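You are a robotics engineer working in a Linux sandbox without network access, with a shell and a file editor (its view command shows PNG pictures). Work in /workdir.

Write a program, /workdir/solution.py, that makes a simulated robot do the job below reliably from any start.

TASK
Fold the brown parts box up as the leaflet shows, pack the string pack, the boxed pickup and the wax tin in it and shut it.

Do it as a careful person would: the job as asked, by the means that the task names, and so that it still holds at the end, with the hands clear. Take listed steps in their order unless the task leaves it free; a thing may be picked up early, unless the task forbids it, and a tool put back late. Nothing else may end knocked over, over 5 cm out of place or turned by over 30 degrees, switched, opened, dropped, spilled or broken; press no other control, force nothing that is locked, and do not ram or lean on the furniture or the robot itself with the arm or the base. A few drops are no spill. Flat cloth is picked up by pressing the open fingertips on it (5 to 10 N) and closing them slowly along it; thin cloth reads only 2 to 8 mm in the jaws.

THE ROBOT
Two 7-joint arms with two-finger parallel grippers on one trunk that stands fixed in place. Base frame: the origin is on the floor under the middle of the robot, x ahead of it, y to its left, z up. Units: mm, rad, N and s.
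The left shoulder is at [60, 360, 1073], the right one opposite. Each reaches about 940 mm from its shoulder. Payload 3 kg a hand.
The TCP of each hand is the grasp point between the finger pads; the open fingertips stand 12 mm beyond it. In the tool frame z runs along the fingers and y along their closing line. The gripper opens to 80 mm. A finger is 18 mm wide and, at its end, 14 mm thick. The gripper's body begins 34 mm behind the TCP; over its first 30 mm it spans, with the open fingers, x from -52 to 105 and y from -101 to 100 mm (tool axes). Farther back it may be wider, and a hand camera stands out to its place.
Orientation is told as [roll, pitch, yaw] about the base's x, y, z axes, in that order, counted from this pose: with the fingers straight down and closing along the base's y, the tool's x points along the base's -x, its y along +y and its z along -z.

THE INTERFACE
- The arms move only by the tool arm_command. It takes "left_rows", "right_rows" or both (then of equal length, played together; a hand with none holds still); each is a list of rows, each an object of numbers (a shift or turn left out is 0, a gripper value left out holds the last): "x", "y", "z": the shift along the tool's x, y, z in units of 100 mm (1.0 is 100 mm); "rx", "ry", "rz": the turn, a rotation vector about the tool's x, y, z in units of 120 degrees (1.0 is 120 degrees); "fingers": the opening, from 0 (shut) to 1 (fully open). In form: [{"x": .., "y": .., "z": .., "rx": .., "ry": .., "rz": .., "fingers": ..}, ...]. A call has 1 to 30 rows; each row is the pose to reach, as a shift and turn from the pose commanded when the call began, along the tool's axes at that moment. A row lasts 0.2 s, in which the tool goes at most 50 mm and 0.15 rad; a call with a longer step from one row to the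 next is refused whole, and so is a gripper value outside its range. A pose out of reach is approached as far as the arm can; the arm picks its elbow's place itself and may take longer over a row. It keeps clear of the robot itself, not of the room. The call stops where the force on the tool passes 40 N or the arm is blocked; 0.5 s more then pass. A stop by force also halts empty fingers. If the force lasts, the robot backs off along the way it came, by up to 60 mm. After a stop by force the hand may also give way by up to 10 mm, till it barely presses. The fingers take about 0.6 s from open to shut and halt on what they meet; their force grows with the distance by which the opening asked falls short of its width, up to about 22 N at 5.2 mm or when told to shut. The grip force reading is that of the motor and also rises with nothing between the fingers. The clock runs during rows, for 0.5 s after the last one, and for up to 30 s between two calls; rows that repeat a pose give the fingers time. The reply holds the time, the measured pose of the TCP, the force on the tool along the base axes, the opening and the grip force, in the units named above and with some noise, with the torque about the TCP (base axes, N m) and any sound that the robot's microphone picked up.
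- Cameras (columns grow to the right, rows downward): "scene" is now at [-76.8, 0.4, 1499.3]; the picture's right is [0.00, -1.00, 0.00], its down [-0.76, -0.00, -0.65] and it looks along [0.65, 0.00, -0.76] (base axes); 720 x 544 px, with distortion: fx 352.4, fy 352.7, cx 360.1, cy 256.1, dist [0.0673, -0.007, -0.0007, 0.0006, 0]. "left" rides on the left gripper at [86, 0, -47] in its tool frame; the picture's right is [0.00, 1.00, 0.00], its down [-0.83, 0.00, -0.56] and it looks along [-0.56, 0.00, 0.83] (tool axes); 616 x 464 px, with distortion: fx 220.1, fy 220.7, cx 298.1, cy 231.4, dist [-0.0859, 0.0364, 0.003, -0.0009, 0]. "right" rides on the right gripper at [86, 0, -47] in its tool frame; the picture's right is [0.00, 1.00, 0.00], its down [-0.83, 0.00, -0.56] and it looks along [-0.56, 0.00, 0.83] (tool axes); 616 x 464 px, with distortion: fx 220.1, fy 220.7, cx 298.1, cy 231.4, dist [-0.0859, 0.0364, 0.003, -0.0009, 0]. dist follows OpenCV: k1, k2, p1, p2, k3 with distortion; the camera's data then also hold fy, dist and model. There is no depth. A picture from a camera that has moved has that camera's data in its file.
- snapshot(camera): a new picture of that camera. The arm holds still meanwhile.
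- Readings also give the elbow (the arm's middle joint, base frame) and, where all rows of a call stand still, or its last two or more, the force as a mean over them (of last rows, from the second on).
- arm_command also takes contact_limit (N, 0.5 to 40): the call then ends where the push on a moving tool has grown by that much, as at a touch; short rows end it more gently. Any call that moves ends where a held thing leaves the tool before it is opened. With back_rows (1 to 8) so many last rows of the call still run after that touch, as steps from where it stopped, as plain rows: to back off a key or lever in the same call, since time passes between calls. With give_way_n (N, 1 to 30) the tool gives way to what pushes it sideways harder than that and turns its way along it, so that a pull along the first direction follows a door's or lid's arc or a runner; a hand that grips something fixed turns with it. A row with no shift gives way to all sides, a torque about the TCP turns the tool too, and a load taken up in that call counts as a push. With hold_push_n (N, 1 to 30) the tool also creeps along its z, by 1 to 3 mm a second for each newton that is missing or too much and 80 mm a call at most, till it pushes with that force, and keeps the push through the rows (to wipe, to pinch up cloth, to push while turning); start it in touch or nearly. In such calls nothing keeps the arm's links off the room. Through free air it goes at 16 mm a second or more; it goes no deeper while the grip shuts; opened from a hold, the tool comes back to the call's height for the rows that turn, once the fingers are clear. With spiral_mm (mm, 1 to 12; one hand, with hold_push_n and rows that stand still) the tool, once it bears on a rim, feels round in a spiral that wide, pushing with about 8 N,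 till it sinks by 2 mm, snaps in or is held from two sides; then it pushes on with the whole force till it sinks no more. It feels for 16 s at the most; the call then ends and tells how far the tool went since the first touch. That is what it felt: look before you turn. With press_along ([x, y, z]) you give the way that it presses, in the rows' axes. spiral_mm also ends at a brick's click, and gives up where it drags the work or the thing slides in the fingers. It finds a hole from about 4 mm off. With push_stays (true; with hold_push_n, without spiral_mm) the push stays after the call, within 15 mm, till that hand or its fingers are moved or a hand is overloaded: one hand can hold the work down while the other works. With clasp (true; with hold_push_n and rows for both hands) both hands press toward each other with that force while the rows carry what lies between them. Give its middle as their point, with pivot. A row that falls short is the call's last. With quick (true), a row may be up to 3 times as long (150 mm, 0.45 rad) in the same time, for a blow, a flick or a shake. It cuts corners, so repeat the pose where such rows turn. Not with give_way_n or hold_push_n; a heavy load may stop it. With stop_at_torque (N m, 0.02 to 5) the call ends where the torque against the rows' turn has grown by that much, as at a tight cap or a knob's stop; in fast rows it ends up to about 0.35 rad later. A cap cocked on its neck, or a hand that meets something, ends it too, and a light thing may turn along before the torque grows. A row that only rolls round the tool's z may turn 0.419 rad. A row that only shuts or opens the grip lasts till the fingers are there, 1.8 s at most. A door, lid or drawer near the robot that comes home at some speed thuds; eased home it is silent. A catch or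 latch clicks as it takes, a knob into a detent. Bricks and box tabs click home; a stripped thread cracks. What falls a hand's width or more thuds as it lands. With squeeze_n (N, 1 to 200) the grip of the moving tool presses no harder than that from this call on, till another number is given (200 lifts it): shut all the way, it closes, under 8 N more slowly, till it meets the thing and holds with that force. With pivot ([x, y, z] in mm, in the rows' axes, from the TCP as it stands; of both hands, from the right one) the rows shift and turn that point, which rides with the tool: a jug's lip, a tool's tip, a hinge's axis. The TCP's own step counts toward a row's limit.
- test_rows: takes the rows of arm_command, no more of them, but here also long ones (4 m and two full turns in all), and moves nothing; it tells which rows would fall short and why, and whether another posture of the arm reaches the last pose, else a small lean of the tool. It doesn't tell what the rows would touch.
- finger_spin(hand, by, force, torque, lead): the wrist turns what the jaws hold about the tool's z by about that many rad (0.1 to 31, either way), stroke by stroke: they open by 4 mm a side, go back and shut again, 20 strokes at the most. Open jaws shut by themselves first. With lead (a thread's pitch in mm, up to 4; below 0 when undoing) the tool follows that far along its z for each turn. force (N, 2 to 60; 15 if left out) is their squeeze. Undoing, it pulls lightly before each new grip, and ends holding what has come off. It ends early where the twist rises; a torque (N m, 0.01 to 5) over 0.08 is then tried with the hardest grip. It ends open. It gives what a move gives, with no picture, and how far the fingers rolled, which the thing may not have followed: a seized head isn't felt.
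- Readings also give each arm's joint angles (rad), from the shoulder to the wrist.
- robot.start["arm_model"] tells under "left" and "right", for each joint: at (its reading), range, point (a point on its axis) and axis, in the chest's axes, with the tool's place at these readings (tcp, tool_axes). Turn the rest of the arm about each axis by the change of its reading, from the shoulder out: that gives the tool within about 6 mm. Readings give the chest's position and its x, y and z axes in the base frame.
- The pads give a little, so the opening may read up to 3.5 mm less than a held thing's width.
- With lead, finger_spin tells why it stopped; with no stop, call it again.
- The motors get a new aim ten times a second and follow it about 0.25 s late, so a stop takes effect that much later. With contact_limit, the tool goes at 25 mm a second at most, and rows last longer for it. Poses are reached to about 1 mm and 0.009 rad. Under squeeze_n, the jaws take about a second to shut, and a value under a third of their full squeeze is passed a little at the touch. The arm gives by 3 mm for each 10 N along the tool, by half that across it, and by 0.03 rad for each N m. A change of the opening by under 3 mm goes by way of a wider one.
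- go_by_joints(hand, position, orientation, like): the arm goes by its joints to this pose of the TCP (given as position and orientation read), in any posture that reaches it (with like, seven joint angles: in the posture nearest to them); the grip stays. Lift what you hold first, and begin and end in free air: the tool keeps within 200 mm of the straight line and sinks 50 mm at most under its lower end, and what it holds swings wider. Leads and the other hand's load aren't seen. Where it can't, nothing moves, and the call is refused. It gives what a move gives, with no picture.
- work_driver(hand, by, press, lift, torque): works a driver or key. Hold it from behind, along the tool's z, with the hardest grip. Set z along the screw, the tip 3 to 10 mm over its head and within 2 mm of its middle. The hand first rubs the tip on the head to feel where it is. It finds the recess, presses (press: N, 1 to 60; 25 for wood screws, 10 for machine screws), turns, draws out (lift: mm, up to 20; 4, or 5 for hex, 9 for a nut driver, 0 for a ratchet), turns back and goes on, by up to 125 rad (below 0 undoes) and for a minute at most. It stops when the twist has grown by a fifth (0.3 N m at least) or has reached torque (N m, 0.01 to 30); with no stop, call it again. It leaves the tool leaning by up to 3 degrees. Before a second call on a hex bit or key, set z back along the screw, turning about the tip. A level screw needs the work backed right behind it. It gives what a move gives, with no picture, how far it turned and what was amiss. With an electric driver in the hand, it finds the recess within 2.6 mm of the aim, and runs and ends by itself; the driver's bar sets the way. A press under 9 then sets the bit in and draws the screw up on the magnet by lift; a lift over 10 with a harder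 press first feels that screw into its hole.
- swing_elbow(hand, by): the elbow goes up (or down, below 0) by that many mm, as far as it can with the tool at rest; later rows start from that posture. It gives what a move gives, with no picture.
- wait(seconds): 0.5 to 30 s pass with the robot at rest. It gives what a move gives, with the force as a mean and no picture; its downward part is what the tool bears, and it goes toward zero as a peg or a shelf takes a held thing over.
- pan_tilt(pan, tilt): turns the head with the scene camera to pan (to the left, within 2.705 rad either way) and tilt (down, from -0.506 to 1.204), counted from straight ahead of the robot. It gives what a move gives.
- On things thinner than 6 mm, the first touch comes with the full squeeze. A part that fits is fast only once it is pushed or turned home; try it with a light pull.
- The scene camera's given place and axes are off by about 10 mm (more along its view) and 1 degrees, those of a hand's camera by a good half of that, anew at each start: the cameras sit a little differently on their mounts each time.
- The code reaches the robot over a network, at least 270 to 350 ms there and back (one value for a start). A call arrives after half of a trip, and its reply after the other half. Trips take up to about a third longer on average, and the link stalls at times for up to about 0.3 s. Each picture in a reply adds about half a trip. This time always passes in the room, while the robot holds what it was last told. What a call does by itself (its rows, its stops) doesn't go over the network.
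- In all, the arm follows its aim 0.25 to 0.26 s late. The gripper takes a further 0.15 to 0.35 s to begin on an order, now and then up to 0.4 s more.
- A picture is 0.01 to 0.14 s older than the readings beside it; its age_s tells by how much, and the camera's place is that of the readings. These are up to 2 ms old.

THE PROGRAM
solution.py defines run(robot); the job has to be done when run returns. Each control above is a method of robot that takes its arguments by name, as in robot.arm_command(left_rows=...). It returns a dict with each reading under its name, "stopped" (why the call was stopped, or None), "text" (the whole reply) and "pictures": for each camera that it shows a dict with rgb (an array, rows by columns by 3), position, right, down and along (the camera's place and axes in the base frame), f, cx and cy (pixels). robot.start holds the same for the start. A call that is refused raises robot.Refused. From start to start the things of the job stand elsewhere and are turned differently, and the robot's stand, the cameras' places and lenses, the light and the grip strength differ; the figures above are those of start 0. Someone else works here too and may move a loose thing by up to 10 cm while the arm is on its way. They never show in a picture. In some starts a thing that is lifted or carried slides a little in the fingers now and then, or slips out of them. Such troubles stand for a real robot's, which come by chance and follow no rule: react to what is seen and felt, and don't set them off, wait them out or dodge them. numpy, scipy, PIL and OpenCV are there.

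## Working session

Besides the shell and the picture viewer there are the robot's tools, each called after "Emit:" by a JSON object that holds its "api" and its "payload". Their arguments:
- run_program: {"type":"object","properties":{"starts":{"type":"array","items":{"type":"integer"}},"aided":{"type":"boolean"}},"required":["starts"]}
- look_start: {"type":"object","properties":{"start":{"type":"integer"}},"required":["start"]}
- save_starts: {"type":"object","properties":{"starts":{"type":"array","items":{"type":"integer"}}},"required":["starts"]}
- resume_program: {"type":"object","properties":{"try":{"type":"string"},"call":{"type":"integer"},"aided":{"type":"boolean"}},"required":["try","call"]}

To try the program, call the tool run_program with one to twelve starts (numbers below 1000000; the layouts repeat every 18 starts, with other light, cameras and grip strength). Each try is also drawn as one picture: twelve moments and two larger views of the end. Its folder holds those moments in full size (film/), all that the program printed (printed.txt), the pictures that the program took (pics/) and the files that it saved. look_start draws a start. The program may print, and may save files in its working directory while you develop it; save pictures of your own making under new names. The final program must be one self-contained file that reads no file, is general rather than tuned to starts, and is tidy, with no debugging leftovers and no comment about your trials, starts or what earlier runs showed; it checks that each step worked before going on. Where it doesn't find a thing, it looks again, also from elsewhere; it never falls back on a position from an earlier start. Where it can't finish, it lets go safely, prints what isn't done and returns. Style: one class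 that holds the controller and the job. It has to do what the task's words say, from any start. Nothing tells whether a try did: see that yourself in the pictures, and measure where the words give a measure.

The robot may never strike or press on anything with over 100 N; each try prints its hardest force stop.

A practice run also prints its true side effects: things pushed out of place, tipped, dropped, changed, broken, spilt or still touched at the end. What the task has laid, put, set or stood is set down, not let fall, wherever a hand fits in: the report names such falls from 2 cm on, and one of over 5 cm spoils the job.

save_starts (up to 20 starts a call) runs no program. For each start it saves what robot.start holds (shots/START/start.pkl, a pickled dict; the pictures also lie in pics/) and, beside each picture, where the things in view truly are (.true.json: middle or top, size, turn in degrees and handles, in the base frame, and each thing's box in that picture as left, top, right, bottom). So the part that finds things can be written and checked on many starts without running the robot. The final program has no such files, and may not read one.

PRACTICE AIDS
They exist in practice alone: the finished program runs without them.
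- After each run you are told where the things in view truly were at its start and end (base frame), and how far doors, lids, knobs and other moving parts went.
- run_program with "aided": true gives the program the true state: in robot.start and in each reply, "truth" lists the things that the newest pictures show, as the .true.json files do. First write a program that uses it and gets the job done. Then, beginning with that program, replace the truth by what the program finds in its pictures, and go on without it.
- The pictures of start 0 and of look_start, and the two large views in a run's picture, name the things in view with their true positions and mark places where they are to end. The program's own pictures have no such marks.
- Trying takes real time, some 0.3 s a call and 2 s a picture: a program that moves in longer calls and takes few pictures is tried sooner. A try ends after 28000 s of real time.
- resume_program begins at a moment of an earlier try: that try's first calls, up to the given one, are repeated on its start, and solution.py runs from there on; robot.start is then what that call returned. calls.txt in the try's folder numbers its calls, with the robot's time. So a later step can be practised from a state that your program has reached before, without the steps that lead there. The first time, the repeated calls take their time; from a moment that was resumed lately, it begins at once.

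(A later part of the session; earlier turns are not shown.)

View /workdir/runs/082_start5011/film.png

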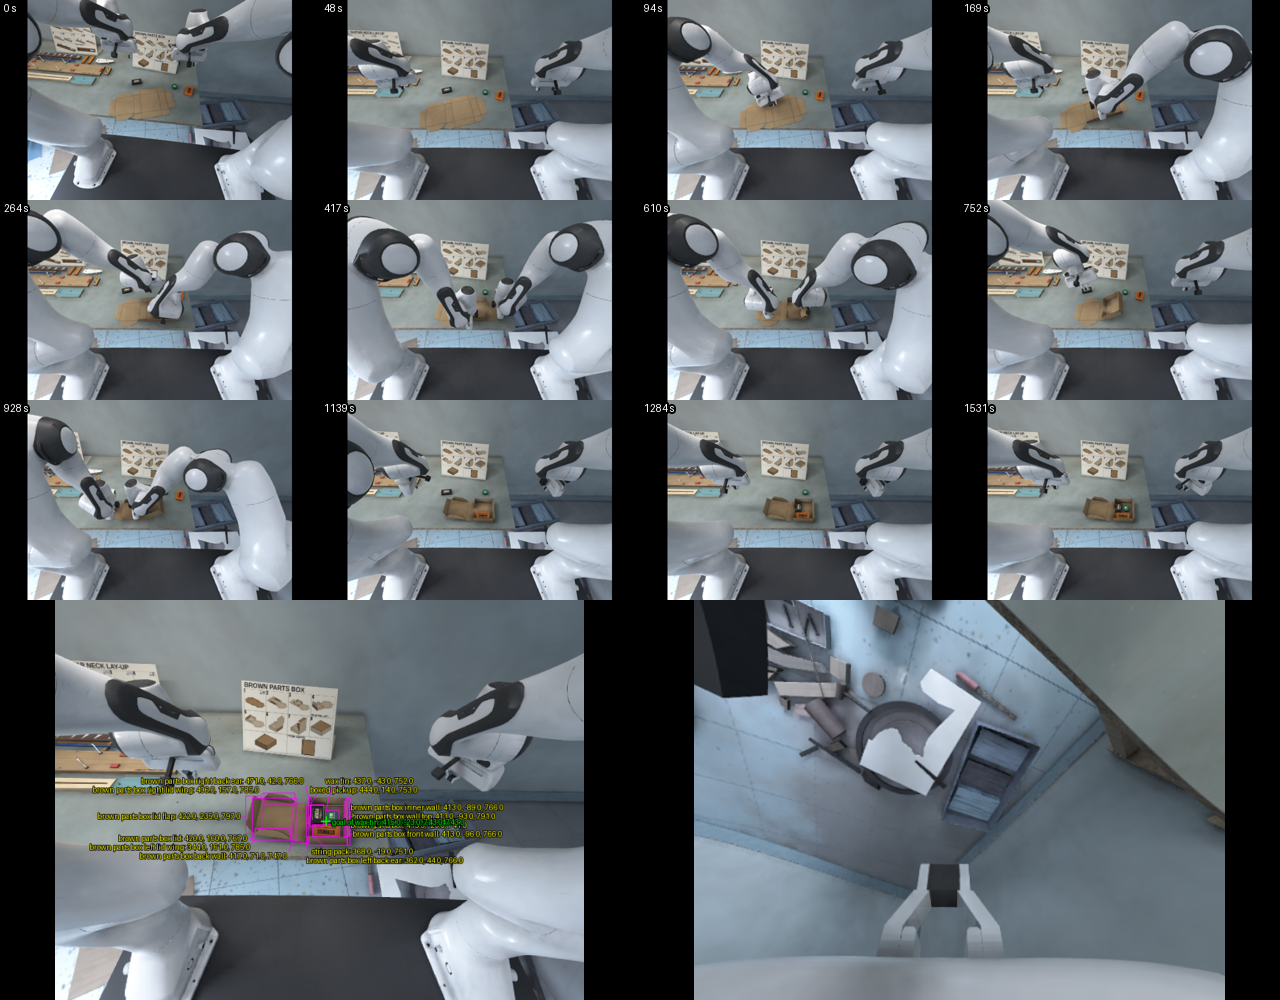

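```bash
cd /workdir; cat src/p0_head.py src/p1_motion.py
```

```text
"""Folds the brown parts box, packs three things into it and shuts it.

Points are given in the box frame unless said otherwise: origin on the table under the middle of the
box floor, u across the blank (away from the robot), v along it towards the lid, z up; mm and degrees.
A hand's attitude is (yaw, lean towards u, lean towards v); its point is the middle of its fingertips.
"""
from contextlib import suppress
from itertools import combinations, product

import cv2
import numpy as np
from scipy.spatial import ConvexHull, cKDTree
from scipy.spatial.transform import Rotation


def vec(*values):
    return np.array(values, float)


def sin(angle):
    return np.sin(np.radians(angle))


def cos(angle):
    return np.cos(np.radians(angle))


def turn(rotation_vector):
    return cv2.Rodrigues(np.radians(np.asarray(rotation_vector, float)))[0]


def wrap(angle, middle=0.0, period=360.0):
    return (angle - middle + period / 2) % period - period / 2 + middle


def mirrored(half):
    return half + [(-u, v) for u, v in reversed(half)]


UP = vec(0, 0, 1)
ACROSS = vec(1, 0, 0)
ALONG = vec(0, 1, 0)
HANDS = {'left': 1, 'right': -1}
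SIDES = {'near': -1, 'far': 1}
FINGERS_DOWN = np.diag([-1.0, 1.0, -1.0])
TIP = 12.4            # fingertips beyond the TCP
FINGER_WIDE = 8.5     # half the width of a fingertip
FINGER_THICK = 13.5
PALM = 46.0           # underside of the gripper's body behind the fingertips
# Corners of the underside of the gripper's body, from the fingertips along the tool's axes.
BODY = vec(*[(x, y * side, -PALM) for x, y in ((-52, 25), (-31, 101), (31, 101), (105, 25)) for side in (-1, 1)])
CARD = 3.0            # thickness
BENCH_HEIGHT = 740.0  # first guess, refined by sight and touch
CELL = 2.5            # grid of the table maps
FIXED = {('box', key): 1e-3 for key in ('x', 'y', 'yaw')}  # keeps the box in place during a fit

# Panel: parent, direction from its crease to its free edge, place of the crease that way, flat outline.
# The floor can rock on its back edge till the back wall lies on the table.
PANELS = {
    'floor': ('table', ALONG, 71.8, mirrored([(81.5, -71.7), (81.5, 71.8)])),
    'front wall': ('floor', -ALONG, 71.7, mirrored([(83, -71.7), (83, -120.5)])),
    'wall top': ('front wall', -ALONG, 120.5, mirrored([(83, -120.5), (83, -127.4)])),
    'inner wall': ('wall top', -ALONG, 127.4, mirrored([(79, -127.4), (76, -174)])),
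    'back wall': ('floor', ALONG, 71.8, mirrored([(83, 71.8), (83, 120.7)])),
    'lid': ('back wall', ALONG, 120.7, mirrored([(78.5, 120.7), (78.5, 253.5)])),
    'flap': ('lid', ALONG, 253.5, mirrored([(73, 253.5), (60.5, 294)])),
}
for _side, _sign in SIDES.items():
    for _name, _parent, _way, _crease, _outline in (
            ('side', 'floor', _sign * ACROSS, 81.5, [(81.5, -68.3), (131, -68.3), (131, 68.3), (81.5, 68.3)]),
            ('front ear', _side + ' side', -ALONG, 68.3,
             [(84.5, -68.3), (84.5, -127.5), (119, -127.5), (129, -107), (129, -68.3)]),
            ('back ear', _side + ' side', ALONG, 68.3,
             [(84.5, 68.3), (84.5, 125.5), (119, 125.5), (129, 105), (129, 68.3)]),
            ('wing', 'lid', _sign * ACROSS, 77, [(77, 126), (88, 130), (103, 145), (118, 172), (118, 232), (77, 247)]),
            ('tab', 'inner wall', -ALONG, 174, [(26, -174), (28, -177), (61, -177), (63, -174)])):
        PANELS[f'{_side} {_name}'] = (_parent, _way, _crease, [(_sign * u, v) for u, v in _outline])

# Item: length, width, height.
ITEMS = {'string pack': (92, 54, 17), 'boxed pickup': (80, 46, 21), 'wax tin': (50, 50, 19)}
# Item in the box: its turn, where it is set down, where it ends.
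BERTHS = {'string pack': (90, (-20, 6), (-43, 6)), 'boxed pickup': (0, (30, 13), (30, 40)),
          'wax tin': (-55, (28, -21), (28, -21))}
# Ways in which an item can come to lie when it falls: pitch about its width, roll about its length.
STANCES = ([(pitch, 0) for pitch in (0, -20, 20, -45, 45, -65, 65, 90)]
           + [(0, roll) for roll in (1, -25, 25, -55, 55, 90)])
STEEP = 35  # beyond this roll an item is not gripped but tipped over


def is_round(item):
    return ITEMS[item][0] == ITEMS[item][1]


def tool_axes(attitude):
    yaw, towards_u, towards_v = attitude
    return turn([-towards_v, towards_u, 0]) @ turn(yaw * UP) @ FINGERS_DOWN


def attitude_of(axes, hand):
    back = -axes[:, 2]
    level = max(np.hypot(*back[:2]), 1e-9)
    lean = np.degrees(np.arctan2(level, back[2])) * back[:2] / level
    upright = turn([-lean[1], lean[0], 0]).T @ axes @ FINGERS_DOWN
    return vec(wrap(np.degrees(np.arctan2(upright[1, 0], upright[0, 0])), -60 * HANDS[hand]), *lean)


def corner(attitude, way, opening=0):
    """Offset from the middle of the fingertips to their part that lies farthest along `way`."""
    x, y, _ = tool_axes(attitude).T
    return (x * FINGER_WIDE * np.clip(20 * x @ way, -1, 1)
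            + y * (FINGER_THICK + opening / 2) * np.clip(20 * y @ way, -1, 1))


def intrusion(points, position, axes, opening):
    """How deep the worst of some base-frame points lies in a hand or its jaws; below 0 if all are clear."""
    x, y, z = ((points - position) @ axes).T
    y, back = np.abs(y), TIP - z
    parts = ((32 - np.abs(x), 101 - y, back - PALM), (x + 52, 105 - x, 28 - y, back - PALM),
             (FINGER_WIDE - np.abs(x), opening / 2 + FINGER_THICK + back / 4 - y, back))
    return max(np.min(part, 0).max() for part in parts)


def tray_tilt(state):
    return max(0, min(state['rocked'], state['back wall']))


class BoxPacker:
    def __init__(self, robot):
        self.robot = robot
        self.arms = robot.start['arm_model']
        self.reply = robot.start
        self.clicks = 0
        self.rolled_before = False
        self.folders_tried = []
        self.failed_grips = []
        self.overview = None
        self.table_points = []
        self.packed = set()
        self.fallen = {}
        self.aim = {}
        self.bench_colour = {}
        self.state = {'table': BENCH_HEIGHT, 'rocked': 0.0, 'edge bias': 0.0}
        self.state.update({panel: 0.0 for panel in PANELS})
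        self.state.update({(camera, i): 0.0 for camera in (*HANDS, 'scene') for i in range(6)})
        self.state.update(dict.fromkeys(product(('box', *ITEMS), ('x', 'y', 'z', 'yaw', 'pitch', 'roll')), 0.0))
        for hand in HANDS:
            self.sync(hand)

    # ---------------------------------------------------------------- frames and readings

    def frame(self, thing='box', state=None):
        """Origin and axes of a thing in the base frame."""
        state = state or self.state
        origin = vec(state[thing, 'x'], state[thing, 'y'], state['table'] + state[thing, 'z'])
        return origin, turn(state[thing, 'yaw'] * UP)

    def to_box(self, base_points):
        origin, axes = self.frame()
        return (base_points - origin) @ axes

    def pose(self, point, attitude):
        """TCP position and axes in the base frame."""
        origin, axes = self.frame()
        tool = axes @ tool_axes(attitude)
        return origin + axes @ point - TIP * tool[:, 2], tool

    def measured(self, hand):
        axes = Rotation.from_euler('xyz', self.reply[hand + '_orientation']).as_matrix() @ FINGERS_DOWN
        return vec(*self.reply[hand + '_position']), axes

    def tip(self, hand):
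        position, axes = self.measured(hand)
        return self.to_box(position + TIP * axes[:, 2])

    def aimed_tip(self, hand):
        position, axes = self.aim[hand]
        return self.to_box(position + TIP * axes[:, 2])

    def attitude(self, hand):
        return attitude_of(self.frame()[1].T @ self.aim[hand][1], hand)

    def force(self, hand):
        return self.frame()[1].T @ self.reply[hand + '_contact_force']

    def opening(self, hand):
        return self.reply[hand + '_grip_width']

    def hand_poses(self):
        return [(*self.measured(hand), self.opening(hand)) for hand in HANDS]

    def sync(self, hand):
        """Takes the aim from the readings, allowing for what the arm gives under load."""
        position, axes = self.measured(hand)
        load = axes.T @ self.reply[hand + '_contact_force']
        self.aim[hand] = position - axes @ (load * [0.15, 0.15, 0.3]), axes

    # ---------------------------------------------------------------- arm model

    def forward(self, hand, joints):
        arm = self.arms[hand]
        rotation, shift = np.array(self.reply['chest axes']).T, vec(*self.reply['chest position'])
        points, axes = [], []
        for axis, point, change in zip(np.array(arm['axis']), np.array(arm['point']), joints - arm['at']):
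            points.append(rotation @ point + shift)
            axes.append(rotation @ axis)
            joint = turn(np.degrees(change) * axis)
            shift = shift + rotation @ (point - joint @ point)
            rotation = rotation @ joint
        position = rotation @ arm['tcp'] + shift
        jacobian = np.r_[np.cross(axes, position - points).T / 300, np.transpose(axes)]
        return position, rotation @ np.transpose(arm['tool_axes']), jacobian

    def inverse(self, hand, position, axes, elbow=0.4):
        """Joint angles for a pose with the elbow held outwards, and whether they reach it with ease."""
        joints = vec(0, 0.3, elbow, 2.1, 0, 0.8, 0)
        begin, begin_axes, _ = self.forward(hand, joints)
        first, last = attitude_of(begin_axes, hand), attitude_of(axes, hand)
        for part in np.minimum(np.arange(20) / 10, 1):
            now, now_axes, jacobian = self.forward(hand, joints)
            jacobian[:, 2] = 0
            twist = Rotation.from_matrix(tool_axes(first + (last - first) * part) @ now_axes.T).as_rotvec()
            error = np.r_[(begin + (position - begin) * part - now) / 300, twist]
            joints += jacobian.T @ np.linalg.solve(jacobian @ jacobian.T + 1e-3 * np.eye(6), error)
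        return joints, np.linalg.norm(error) < 0.005 and self.joint_room(hand, joints) > 0.09 and joints[3] > 0.7

    def can_reach(self, hand, point, attitude):
        return self.inverse(hand, *self.pose(point, attitude))[1]

    def joint_room(self, hand, joints):
        low, high = np.transpose(self.arms[hand]['range'])
        return np.minimum(joints - low, high - joints).min()

    def settle_elbow(self, hand, elbow):
        position, axes = self.aim[hand]
        joints, fine = self.inverse(hand, position, axes, elbow)
        if not fine or np.abs(joints - self.reply[hand + '_joint angles']).max() < 0.3:
            return
        orientation = Rotation.from_matrix(axes @ FINGERS_DOWN).as_euler('xyz')
        try:
            self.reply = self.robot.go_by_joints(hand=hand, position=position.tolist(),
                                                 orientation=orientation.tolist(), like=joints.tolist())
        except self.robot.Refused:
            return
        if self.reply['stopped']:
            self.sync(hand)
            raise RuntimeError(self.reply['stopped'])

    # ---------------------------------------------------------------- moves

    def play(self, hand, poses, press_along=None, hard=False, **options):
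        """Sends [(position, axes, opening), ...]. Returns whether a touch ended it early.

        The robot's own stop by force is a trouble, unless the work is hard and may well set it off.
        """
        while poses:
            rows = self.rows(hand, poses[:30])
            count = len(rows)
            if press_along is not None:
                options['press_along'] = (self.aim[hand][1].T @ self.frame()[1] @ press_along).tolist()
            self.reply = self.robot.arm_command(**{f'{hand}_rows': rows}, **options)
            stopped, text = self.reply['stopped'] or '', self.reply['text']
            self.clicks += sum(line.count('click') for line in text.splitlines() if 'heard' in line)
            short = 'out of reach' in text
            self.aim[hand] = poses[count - 1][:2]
            if stopped or short or 'hold_push_n' in options:
                self.sync(hand)
            if 'held thing left' in stopped:
                count = int(np.argmin([np.linalg.norm(pose[0] - self.aim[hand][0]) for pose in poses[:count]]))
            elif 'changed by as much' in stopped or hard and 'passed its limit' in stopped:
                return True
            elif stopped or short:
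                raise RuntimeError(stopped or 'a pose is out of reach')
            poses = poses[count:]
        return False

    def rows(self, hand, poses):
        start, start_axes = self.aim[hand]
        rows = []
        for position, axes, opening in poses:
            twist = Rotation.from_matrix(start_axes.T @ axes).as_rotvec(degrees=True)
            if np.linalg.norm(twist) > 115:
                break
            values = np.r_[start_axes.T @ (position - start) / 100, twist / 120]
            rows.append(dict(zip(('x', 'y', 'z', 'rx', 'ry', 'rz'), values.tolist())))
            if opening is not None:
                rows[-1]['fingers'] = float(np.clip(opening / 80, 0, 1))
        return rows

    def move(self, hand, *waypoints, grip=None, step=45, rest=0, **options):
        """Moves through waypoints: each a point or (point, attitude) or (point, attitude, opening)."""
        point, attitude, poses = self.aimed_tip(hand), self.attitude(hand), []
        for waypoint in waypoints:
            waypoint = waypoint if isinstance(waypoint, tuple) else (waypoint,)
            shift = waypoint[0] - point
            swing = waypoint[1] - attitude if len(waypoint) > 1 else 0 * attitude
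            new_grip = waypoint[2] if len(waypoint) > 2 else grip
            grip = new_grip if grip is None else grip
            angle = abs(swing[0]) + np.linalg.norm(swing[1:])
            count = max(1, int(np.ceil(max(np.linalg.norm(shift) / step, angle / 8))))
            for part in np.arange(1, count + 1) / count:
                opening = None if grip is None else grip + (new_grip - grip) * part
                poses.append((*self.pose(point + shift * part, attitude + swing * part), opening))
            point, attitude, grip = point + shift, attitude + swing, new_grip
        return self.play(hand, poses + poses[-1:] * rest, **options)

    def move_both(self, left, right):
        """Moves both hands in step through waypoints that lie close together."""
        left, right = ([(*self.pose(*waypoint[:2]), None) for waypoint in path] for path in (left, right))
        self.play('left', left, right_rows=self.rows('right', right))
        self.aim['right'] = right[-1][:2]

    def shift(self, hand, by, **options):
        return self.move(hand, self.aimed_tip(hand) + by, **options)

    def stay(self, hand, rows, **options):
        return self.shift(hand, 0 * UP, rest=rows, **options)

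    def move_exactly(self, hand, point, attitude=None, **options):
        """Moves, then takes out the error that the arm was left with."""
        attitude = self.attitude(hand) if attitude is None else attitude
        if self.move(hand, (point, attitude), rest=1, **options):
            raise RuntimeError('something is in the way')
        self.aim[hand] = self.measured(hand)
        self.move(hand, (point, attitude), rest=1)

    def hover(self, hand, point, attitude, height=110, grip=0, elbow=0.4):
        """Goes up, then across to above a point."""
        rise = height - self.aimed_tip(hand)[2]
        if rise > 2:
            self.shift(hand, rise * UP)
        self.move(hand, (vec(point[0], point[1], height), attitude), grip=grip, rest=1)
        self.settle_elbow(hand, elbow)
        self.aim[hand] = self.measured(hand)

    def reach(self, hand, point, attitude, **options):
        """Goes over a point and feels its way down to it."""
        self.hover(hand, point, attitude, **options)
        self.move_exactly(hand, point, contact_limit=8, step=5)

    def parking_spot(self, hand):
        out = max(400, 345 + HANDS[hand] * self.state['box', 'y'])
        return self.to_box(vec(450, out * HANDS[hand], self.state['table'] + 200))

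    def rise(self, hand, by, **options):
        """Lifts a hand. Once it is above the work, the other arm may keep it from going higher."""
        try:
            self.shift(hand, by * UP, **options)
        except RuntimeError:
            if self.tip(hand)[2] < 65:
                raise

    def park(self, hand, yaw=None, grip=0, feeling=False):
        """Takes a hand out to its own side, where it can turn freely."""
        spot = self.parking_spot(hand)
        self.rise(hand, max(0, 120 - self.aimed_tip(hand)[2]))
        halfway = (spot + self.aimed_tip(hand)) / 2
        if feeling and self.move(hand, halfway, contact_limit=8, step=10):
            raise RuntimeError('something is in the way')
        self.move(hand, halfway, (spot, (self.attitude(hand)[0] if yaw is None else yaw, 0, 0)), grip=grip)
        self.settle_elbow(hand, 0.4)

    def touch(self, hand, lowest, force=3):
        """Lowers the hand till it meets something, and tells where."""
        point = self.aimed_tip(hand)
        if not self.move(hand, vec(point[0], point[1], lowest), contact_limit=force, step=2):
            raise RuntimeError('nothing was felt under the fingers')
        return self.tip(hand)

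    def unwind(self, hand):
        """Frees an arm that has run into its stops: shoulder and elbow lift the hand, then it takes a new posture."""
        joints, poses = vec(*self.reply[hand + '_joint angles']), []
        self.aim[hand] = self.forward(hand, joints)[:2]
        for _ in range(int(230 - self.tip(hand)[2]) // 10):
            change = np.linalg.pinv(self.forward(hand, joints)[2][:3, :4]) @ UP * 10 / 300
            joints[:4] += change * min(1, 0.12 / np.abs(change).sum())
            poses.append((*self.forward(hand, joints)[:2], None))
        with suppress(RuntimeError):
            self.play(hand, poses)
        if self.tip(hand)[2] > 130:
            self.aim[hand] = self.pose(self.parking_spot(hand), (0, 0, 0))
            self.settle_elbow(hand, 0.4)
        self.sync(hand)

    def let_go(self, hand):
        self.sync(hand)
        if self.opening(hand) > 0.5 and self.reply[hand + '_gripper_force'] > 4:
            self.stay(hand, 5, grip=self.opening(hand) + 10, squeeze_n=200)
        self.rise(hand, 15, step=5)
```

```bash
cd /workdir; cat src/p3_fold.py
```

```text
    # ---------------------------------------------------------------- ways of working the card

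    def approach(self, hand, point, attitude, **options):
        """Goes over a point of the box, looks whether the box is still there, and goes down."""
        for _ in range(3):
            self.hover(hand, point, attitude, **options)
            self.look(hand)
            if np.linalg.norm((self.aimed_tip(hand) - point)[:2]) < 8:
                break
        self.move(hand, (vec(point[0], point[1], max(point[2], 75)), attitude))
        self.move_exactly(hand, point, contact_limit=8, step=5)

    def hold(self, hand, u, v, attitude, force=25, **options):
        """Presses the blank onto the table and keeps it so."""
        self.approach(hand, vec(u, v, 14), attitude, **options)
        self.press_down(hand, force)

    def press_down(self, hand, force):
        self.touch(hand, -3, 4)
        self.stay(hand, 6, hold_push_n=force, push_stays=True, press_along=-UP)

    def hinge(self, panel, place):
        """For a panel whose parent lies flat: a point of its crease, the way it folds, and its depth."""
        _, way, crease, outline = PANELS[panel]
        depth = max(way[:2] @ point for point in outline) - crease
        return way * crease + np.abs(np.cross(way, UP)) * place, -way, depth

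    def lift_edge(self, hand, panel, place, attitude, **options):
        """Gets a flat panel off the table: a fingertip pushes on its cut edge and swings it up briskly."""
        hinge, inward, depth = self.hinge(panel, place)
        start = hinge - inward * (depth + 5) - corner(attitude, inward - UP)
        for attempt in range(5):
            self.hover(hand, start, attitude, **options)
            self.look(hand, {panel: self.state[panel]})
            if self.state[panel] > 20:
                return
            self.move(hand, (start + 40 * UP, attitude))
            self.move_exactly(hand, start + 6 * UP, contact_limit=6, step=5)
            # Beyond the table's edge the fingertip would sink and push on the table instead.
            if not self.move(hand, start - 2 * UP, contact_limit=2, step=1.2) or attempt % 2:
                self.move_exactly(hand, start + 1.2 * UP)
            self.stay(hand, 9, hold_push_n=12 + attempt, press_along=inward)
            self.log('push', hand)  #DEV
            pressed, radius = self.aimed_tip(hand), depth - 3
            self.move(hand, *[pressed + radius * (inward * (1 - cos(a)) + UP * sin(a)) for a in range(13, 79, 13)])
            self.log('arc', hand)  #DEV
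            self.shift(hand, 3 * UP - inward * (0.8 * radius + 8), step=12)
            self.state[panel] = 35
        raise RuntimeError(f'the {panel} does not come off the table')

    def crease(self, hand, panel, place, attitude, end_attitude, angle, strokes=1, dwell=8):
        """Slips a fingertip under a lifted panel and bends it far over, as card springs back by a third."""
        hinge, inward, depth = self.hinge(panel, place)
        attitude, end_attitude, radius = vec(*attitude), vec(*end_attitude), 26

        def pushing(a):
            leaning = attitude + (end_attitude - attitude) * np.clip((a - 90) / 30, 0, 1)
            r = radius + (37 - radius) * np.clip((a - 90) / 60, 0, 1)
            point = hinge - inward * (r * cos(a) + 1.5 * sin(a)) + UP * (1.5 + r * sin(a) - 1.5 * cos(a))
            return point - corner(leaning, inward - UP), leaning

        foot = hinge - corner(attitude, inward - UP)
        start = foot - inward * (depth + 3)
        self.move(hand, (start + 55 * UP, attitude))
        self.move_exactly(hand, start + 4 * UP, contact_limit=8, step=5)
        raising = [foot - inward * (depth * cos(a) + 1.5 * sin(a)) + UP * max(4, depth * (sin(a) - 1) + radius)
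                   for a in range(30, 91, 15)]
        self.move(hand, *raising, step=6)
        for _ in range(strokes):
            self.move(hand, *map(pushing, np.linspace(90, angle, 8)), step=6, rest=dwell)
            self.log('fold', hand)  #DEV
            self.move(hand, *map(pushing, np.linspace(angle, 70, 7)), step=12)
        self.move(hand, (hinge - 40 * inward + 70 * UP, attitude), step=15)

    def fold_flat_panel(self, hand, panel, lift, press, angle, least, elbow=0.4, height=110, **options):
        """Lifts and creases a panel till it stands at `least` degrees by itself.

        `lift` and `press` give the place along the crease and the hand's attitudes for these two parts.
        """
        self.lift_edge(hand, panel, *lift, elbow=elbow, height=height)
        hinge = self.hinge(panel, press[0])[0]
        for _ in range(3):
            self.crease(hand, panel, *press, angle, **options)
            self.move(hand, (hinge + 120 * UP, press[1]))
            self.look(hand, {panel: 0.66 * min(angle, 160) - 14})
            if self.state[panel] >= least:
                return
        raise RuntimeError(f'the {panel} does not stay up')

    # ---------------------------------------------------------------- the leaflet's steps

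    def fold_near_side(self):
        """The arm that gets there with less twist of its wrist folds; the other one holds."""
        def strain(hand):
            postures = [self.inverse(hand, *self.pose(vec(u, v * HANDS[hand], z), (0, lean, 18 * HANDS[hand])))[0]
                        for u, v, z, lean in ((-145, -35, 110, 0), (-55, 35, 20, -10))]
            return (max(abs(joints[4]) for joints in postures) + 0.7 * self.folders_tried.count(hand)
                    - min(self.joint_room(hand, joints) for joints in postures))

        folder, holder = sorted(HANDS, key=strain)
        self.folders_tried.append(folder)
        self.log(f'folder {folder} {strain(folder) - 0.7:.1f} {strain(holder):.1f}')  #DEV
        out = HANDS[holder]
        for lean in (20, 16, 12, 8, 4):
            u, v, attitude = 74 - 1.2 * lean, (60 - lean) * out, (0, lean, 18 * out)
            if self.can_reach(holder, vec(u + 10, v, -10), attitude):
                break
        self.hold(holder, u, v, attitude)
        self.fold_flat_panel(folder, 'near side', (35 * out, (0, 0, -12 * out)),
                             (-35 * out, (0, 0, -18 * out), (0, -10, -20 * out)),
                             angle=150, least=65, strokes=2, dwell=4)

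    def fold_far_side(self):
        self.park('left', -180)
        self.hold('right', -42, -20, (0, 0, -18))
        self.fold_flat_panel('left', 'far side', (-15, (-180, 0, 12)), (35, (-180, 0, 18), (-180, 10, 20)),
                             angle=150, least=65, strokes=2, dwell=4)

    def obstacles(self, views, grid):
        """A table map of what is not bare table: things on it, its edges and what lies beyond them."""
        maps = []
        for view in views:
            colour = self.sample(view, cv2.GaussianBlur(view['colour'], (0, 0), 1.2), grid)
            slope = np.hypot(*np.gradient(colour[..., 2]))
            busy = ((slope > 0.04) | (np.abs(colour[..., :2]).max(-1) > 0.1)).astype(np.float32)
            busy[cv2.dilate(self.cover('box', view, self.state, grid), np.ones((9, 9), np.uint8)) > 0] = 0
            maps.append(np.where(np.isnan(slope), 1, busy))
        return np.min(maps, 0).astype(np.float32)

    def choose_workplace(self, views):
        """The place and turn for the blank where both arms work well and the table around it is free."""
        origin, yaw = self.frame()[0], self.state['box', 'yaw']
        middle, reach, size = vec(520, 25), 300, 400
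        busy = self.obstacles(views, self.grid(middle, reach + size))
        patch = self.grid(vec(0, 0), size)
        places = self.grid(middle, reach)
        best = (np.inf,)
        for new_yaw in range(-8, 21, 4):
            u, v, _ = np.moveaxis(patch @ turn(new_yaw * UP), -1, 0)
            blank = (np.abs(u) < np.interp(v, (-205, -200, -135, -128, 125, 240, 255, 320, 325),
                                           (-1, 80, 80, 131, 131, 120, 75, 60, -1)))
            fingers = (u > 0) & (u < 172) & (v > -130) & (v < 330)
            near_fingers = (u < 0) & (u > -150) & (v > -60) & (v < 230)
            room = (blank + 0.3 * fingers + 0.05 * near_fingers).astype(np.float32)
            cost = cv2.matchTemplate(busy, room, cv2.TM_CCORR) / 40 + ((new_yaw - 4) / 8) ** 2
            cost += ((places[..., 0] - middle[0]) / 90) ** 2 + ((places[..., 1] - middle[1]) / 35) ** 2
            cell = np.unravel_index(np.argmin(cost), cost.shape)
            best = min(best, (cost[cell], *places[cell][:2], new_yaw))
        return vec(*best[1:3], origin[2]), best[3] - yaw

    def square_up(self):
        """Takes the blank by its raised side and slides it in front of the robot."""
        views = [self.picture('scene'), self.view_from('right', vec(540, 0), 330, lean=25)]
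        self.look('right', {'near side': 80})
        grip = vec(-82, 20, 22)
        self.approach('right', grip - 2 * ACROSS, (90, 0, 0), grip=40)
        place, swing = self.choose_workplace(views)
        self.log(f'workplace {place} {swing + self.state["box", "yaw"]:.0f}')  #DEV
        self.stay('right', 5, grip=0)
        if not 0.5 < self.opening('right') < 6:
            raise RuntimeError('the near side is not between the fingers')
        self.move('right', (self.to_box(place) + turn(swing * UP) @ grip, (90 + swing, 0, 0)), step=15)
        self.stay('right', 3, grip=40)
        self.state.update({('box', 'x'): place[0], ('box', 'y'): place[1]})
        self.state['box', 'yaw'] += swing
        self.hover('right', (0, 0), (90, 0, 0), 150, grip=80)
        self.look('right', {'near side': 80})
        if np.linalg.norm(self.to_box(place)) > 20:
            raise RuntimeError('the blank did not come along')

    def fold_ear(self, hand, side, end):
        """Sweeps an ear inwards, low down and with the hand turning along so that it pushes squarely."""
        hinge = vec(81.5 * side, 68.3 * end, 14)

        def behind(angle, gap=0, rise=0):
            along, normal = vec(-side * sin(angle), end * cos(angle), 0), vec(side * cos(angle), end * sin(angle), 0)
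            lean = 5 * np.clip((90 - angle) / 45, 0, 1) * normal[:2]
            return (hinge + along * (41 - angle / 48) + normal * (10 + gap) + rise * UP,
                    vec(-end * (angle if side < 0 else 180 - angle), *lean))

        self.reach(hand, *behind(0, 24))
        self.move(hand, *map(behind, np.linspace(0, 145, 20)), step=12, rest=4)
        self.log('ear', hand)  #DEV
        self.move(hand, *map(behind, (128, 110, 92, 75)), behind(72, 3, 55), step=15)

    def pinch_back_ear(self, side):
        """Squeezes a back ear against its side, so that it stays square and cannot catch the back wall."""
        self.reach('left', vec(75 * side, 102, 12), (-90, 0, 0), grip=47)
        self.move('left', vec(75 * side, 40, 12), step=10)
        self.log('sweep', 'left')  #DEV
        self.move('left', (vec(71 * side, 40, 12), (-90, 0, 0), 27), (vec(76.5 * side, 40, 12), (-90, 0, 0), 13),
                  grip=47, step=1.4, rest=6)
        self.log('pinch', 'left')  #DEV
        self.move('left', vec(75 * side, 40, 12), grip=47, rest=3)
        self.move('left', vec(75 * side, 92, 12), vec(75 * side, 92, 70), step=15)

    def check_ears(self, hand, end, angle):
        ears = {f'{side} {end} ear': angle for side in SIDES}
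        self.hover(hand, (0, 20 * HANDS[hand]), (-90 * HANDS[hand], 0, 0), grip=80)
        self.look(hand, {**ears, 'near side': 80, 'far side': 80})
        if min(self.state[ear] for ear in ears) < 50:
            raise RuntimeError(f'a {end} ear still stands out')

    def fold_front_ears(self):
        self.hold('left', 0, 180, (-90, 0, 5), force=15, grip=80)
        for side in SIDES.values():
            self.fold_ear('right', side, -1)
        self.check_ears('right', 'front', 76)

    def fold_back_ears(self):
        self.hold('right', 0, -155, (90, 0, -5), force=20, grip=80)
        for side in SIDES.values():
            self.fold_ear('left', side, 1)
            self.pinch_back_ear(side)
        self.check_ears('left', 'back', 92)

    def on_inner_wall(self, front, inner, radius):
        """A point on the inner wall's outer face, for the angles of the front wall and of the bend above it."""
        return vec(0, -71.7 - 55.7 * cos(front) - radius * cos(front + inner) - 1.5 * sin(front + inner),
                   1.5 + 55.7 * sin(front) + radius * sin(front + inner) - 1.5 * cos(front + inner))

    def raise_front_wall(self):
        self.park('right', 90)
        self.hold('left', 0, 35, (-90, -4, 0))
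        self.log('hold', 'left')  #DEV
        self.lift_edge('right', 'inner wall', 0, (90, -5, 0))
        attitude = (90, 0, -10)
        edge = corner(attitude, ALONG - UP)
        self.move('right', (vec(0, -186, 50), attitude))
        self.move_exactly('right', vec(0, -186, 8), contact_limit=8, step=5)
        path = [vec(0, -167, 9), vec(0, -141, 7), self.on_inner_wall(8, 72, 8)]
        path += [self.on_inner_wall(angle, 62, 10) for angle in range(15, 86, 10)]
        self.move('right', *(path - edge), step=7, rest=3)
        self.log('front', 'right')  #DEV
        path = [self.on_inner_wall(60, 50, 10), self.on_inner_wall(35, 50, 10), vec(0, -150, 50), vec(0, -150, 110)]
        self.move('right', *(path - edge), step=12)
        self.look('right', {'front wall': 37, 'inner wall': 35})
        if self.state['front wall'] < 20:
            raise RuntimeError('the front wall did not come up')

    def straddling(self, front, angle, lean, outer):
        """The waypoint with one finger on the inner wall, `angle` below level, and the other at v = outer."""
        inner = self.on_inner_wall(front, 180 - front + angle, 30) + vec(0, 6.9, -5) * max(0, sin(angle))
        opening = (inner[1] - outer) / cos(lean)
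        return inner - vec(0, cos(lean), sin(lean)) * opening / 2, vec(0, 0, -lean), opening

    def roll_inner_wall(self):
        """Rolls the inner wall over the ears between the open fingers."""
        hand, attitude, self.clicks = 'right', (0, 0, -35), 0
        self.hold('left', 0, 170, (-90, 0, 8), force=17, grip=80)
        if self.rolled_before:
            path = [vec(0, -77.7 - 40 * cos(a), 1.5 + 40 * sin(a)) + 30 * vec(0, cos(35), sin(35))
                    for a in (45, 60, 80)]
            self.reach(hand, path[0] - 25 * ALONG, attitude, grip=60)
        else:
            path = [self.on_inner_wall(*at) - corner(attitude, ALONG, 40)
                    for at in ((30, 40, 35), (50, 40, 35), (70, 48, 37), (78, 60, 42))]
            self.reach(hand, path[0], attitude, grip=40)
        self.move(hand, *path, step=8, hard=True)
        self.log('F', hand)  #DEV
        for at in ((-20, 35), (-10, 35), (0, 30)):
            self.move(hand, self.straddling(80, *at, -86)[:2], grip=40, rest=2, hard=True)
            self.log(f'roll {at}', hand)  #DEV
        # A little sawing frees the wall from the tops of the ears.
        for _ in range(4):
            point = self.aimed_tip(hand) - 2 * UP
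            self.move(hand, *[point - 4 * ALONG, point + 4 * ALONG] * 5, point, step=4, hard=True)
            self.log('dither', hand)  #DEV
        self.let_go('left')
        for at in ((20, 20, -80), (40, 10, -78), (55, 5, -77), (70, 0, -76), (80, 0, -75), (90, 0, -74)):
            self.move(hand, self.straddling(87, *at), rest=3, hard=True)
            self.log(f'roll {at}', hand)  #DEV
        self.rolled_before = True

    def press_tabs_home(self):
        """Holds the tabs over their slots with a grip light enough to let them sink, and leans the palm on the wall."""
        hand = 'right'
        for squeeze in (5, 8, 4, 10, 5, 14):
            self.stay(hand, 4, grip=15, hard=True)
            self.move(hand, (vec(*self.aimed_tip(hand)[:2], 12), (0, 0, 0)), step=4, hard=True)
            self.stay(hand, 10, grip=0, squeeze_n=squeeze, hard=True)
            fine(self, 'pinch')  #DEV
            for push in (14, 23, 29, 29, 29):
                self.stay(hand, 10, hold_push_n=push, squeeze_n=min(squeeze, 6), hard=True)
                fine(self, f'squeeze {push}')  #DEV
                if self.clicks >= 2:
                    break
            self.stay(hand, 5, grip=14, squeeze_n=200, hard=True)
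            for push in (20, 28):
                self.stay(hand, 8, hold_push_n=push, hard=True)
            fine(self, 'open')  #DEV
            if self.clicks >= 2:
                break
        self.shift(hand, 14 * UP, grip=30, rest=3)

    def lock_front_wall(self):
        self.park('right', 0)
        if self.state['front wall'] < 80:
            self.roll_inner_wall()
        else:
            self.approach('right', vec(0, -68.3, 22), (0, 0, 0), grip=30)
        self.press_tabs_home()
        self.state.update({panel: 90.0 for panel in PANELS if panel.endswith(('side', 'front ear'))})
        self.state.update({'wall top': 88.0, 'inner wall': 92.0})
        self.hover('right', (0, -80), (0, 0, 0), 150, grip=80)
        self.look('right', {'front wall': 90})
        if self.state['front wall'] < 80 or self.clicks < 2:
            raise RuntimeError('the tabs are not in their slots')

    def on_front_wall(self, tilt, height=20.5):
        """The waypoint at which the fingers straddle the front wall of a tray that is tipped back."""
        point = vec(0, 71.8, 2.5) + turn(-tilt * ACROSS) @ vec(0, -140.1, height)
        return point, vec(0, 0, tilt)

    def look_at_tilt(self, hand):
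        self.look(hand, {key: self.state[key] for key in ('rocked', 'back wall')})
        return tray_tilt(self.state)

    def tip_tray(self, *tilts):
        """Takes the tray by its front wall, tips it about its back edge to each tilt in turn, and lets go."""
        self.hover('left', (0, -70), (0, 0, 0), 170, grip=30)
        tilt = self.look_at_tilt('left')
        self.move('left', self.on_front_wall(tilt, 80))
        self.move_exactly('left', *self.on_front_wall(tilt), contact_limit=8, step=5)
        self.stay('left', 8, grip=0, squeeze_n=9)
        self.log('pinched', 'left')  #DEV
        if not 4 < self.opening('left') < 16:
            self.stay('left', 4, grip=30, squeeze_n=200)
            raise RuntimeError('the front wall is not between the fingers')
        for begin, end in zip((tilt, *tilts), tilts):
            path = map(self.on_front_wall, np.linspace(begin, end, 2 + int(abs(end - begin) / 5)))
            self.move('left', *path, step=15, rest=10 if end > begin else 0)
            self.log('tipped', 'left')  #DEV
        self.stay('left', 4, grip=24, squeeze_n=200)

    def raise_back_wall(self):
        """Folds the tray over onto its back wall and leaves it leaning there, with the lid on the table."""
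        self.tip_tray(90, 33)
        self.move('left', self.on_front_wall(33, 80), step=10)
        self.state.update({'rocked': 90, 'back wall': 33})
        self.hover('left', (0, -70), (0, 0, 0), 230, grip=80)
        self.look_at_tilt('left')
        if self.state['back wall'] < 25:
            raise RuntimeError('the back wall did not stay up')

    def hold_lid(self, hand, u, v, attitude):
        """Presses the lid onto the table, by way of an arc in case the box has rocked forward."""
        arc = [vec(u, 71.8 + (v - 71.8) * cos(a), 14 + (v - 71.8) * sin(a)) for a in range(44, -1, -4)]
        self.hover(hand, arc[0], attitude, 170)
        self.look_at_tilt(hand)
        self.move(hand, *arc, step=12)
        self.press_down(hand, 25)
        self.log('held', hand)  #DEV
        self.state['rocked'] = 90

    def fold_near_wing(self):
        self.park('left', 0)
        self.hold_lid('left', 52, 236, (0, 25, 18))
        self.fold_flat_panel('right', 'near wing', (215, (0, 0, -12)), (215, (0, 0, -12), (0, -5, -12)),
                             angle=168, least=75, height=140)

    def fold_far_wing(self):
        self.park('left', -180)
        self.hold_lid('right', -45, 212, (0, -5, -18))
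        self.fold_flat_panel('left', 'far wing', (222, (-180, 0, 17)), (230, (-180, 0, 18), (-180, 8, 20)),
                             angle=168, least=75, elbow=0.75)

    def crease_flap(self):
        """Bends the flap only part of the way: its spring against the inner wall is what keeps the lid shut."""
        self.park('left', -90)
        self.hold_lid('right', 0, 134, (90, -4, 0))
        self.fold_flat_panel('left', 'flap', (0, (-90, -5, 0)), (0, (-90, 0, 0), (-90, 0, 0)),
                             angle=93, least=35, dwell=2)

    def set_tray_down(self):
        """Lowers the tray onto its floor and presses the front wall home once more."""
        self.park('left', 0)
        self.tip_tray(0)
        self.move('left', vec(0, -68.3, 12), step=4)
        self.touch('left', 2, 4)
        self.stay('left', 12, hold_push_n=30)
        self.log('palm', 'left')  #DEV
        self.let_go('left')
        self.state['rocked'] = 0
        self.hover('left', (0, -70), (0, 0, 0), 230, grip=80)
        if self.look_at_tilt('left') > 10:
            raise RuntimeError('the tray does not stay on its floor')
        self.state['rocked'] = 0
```

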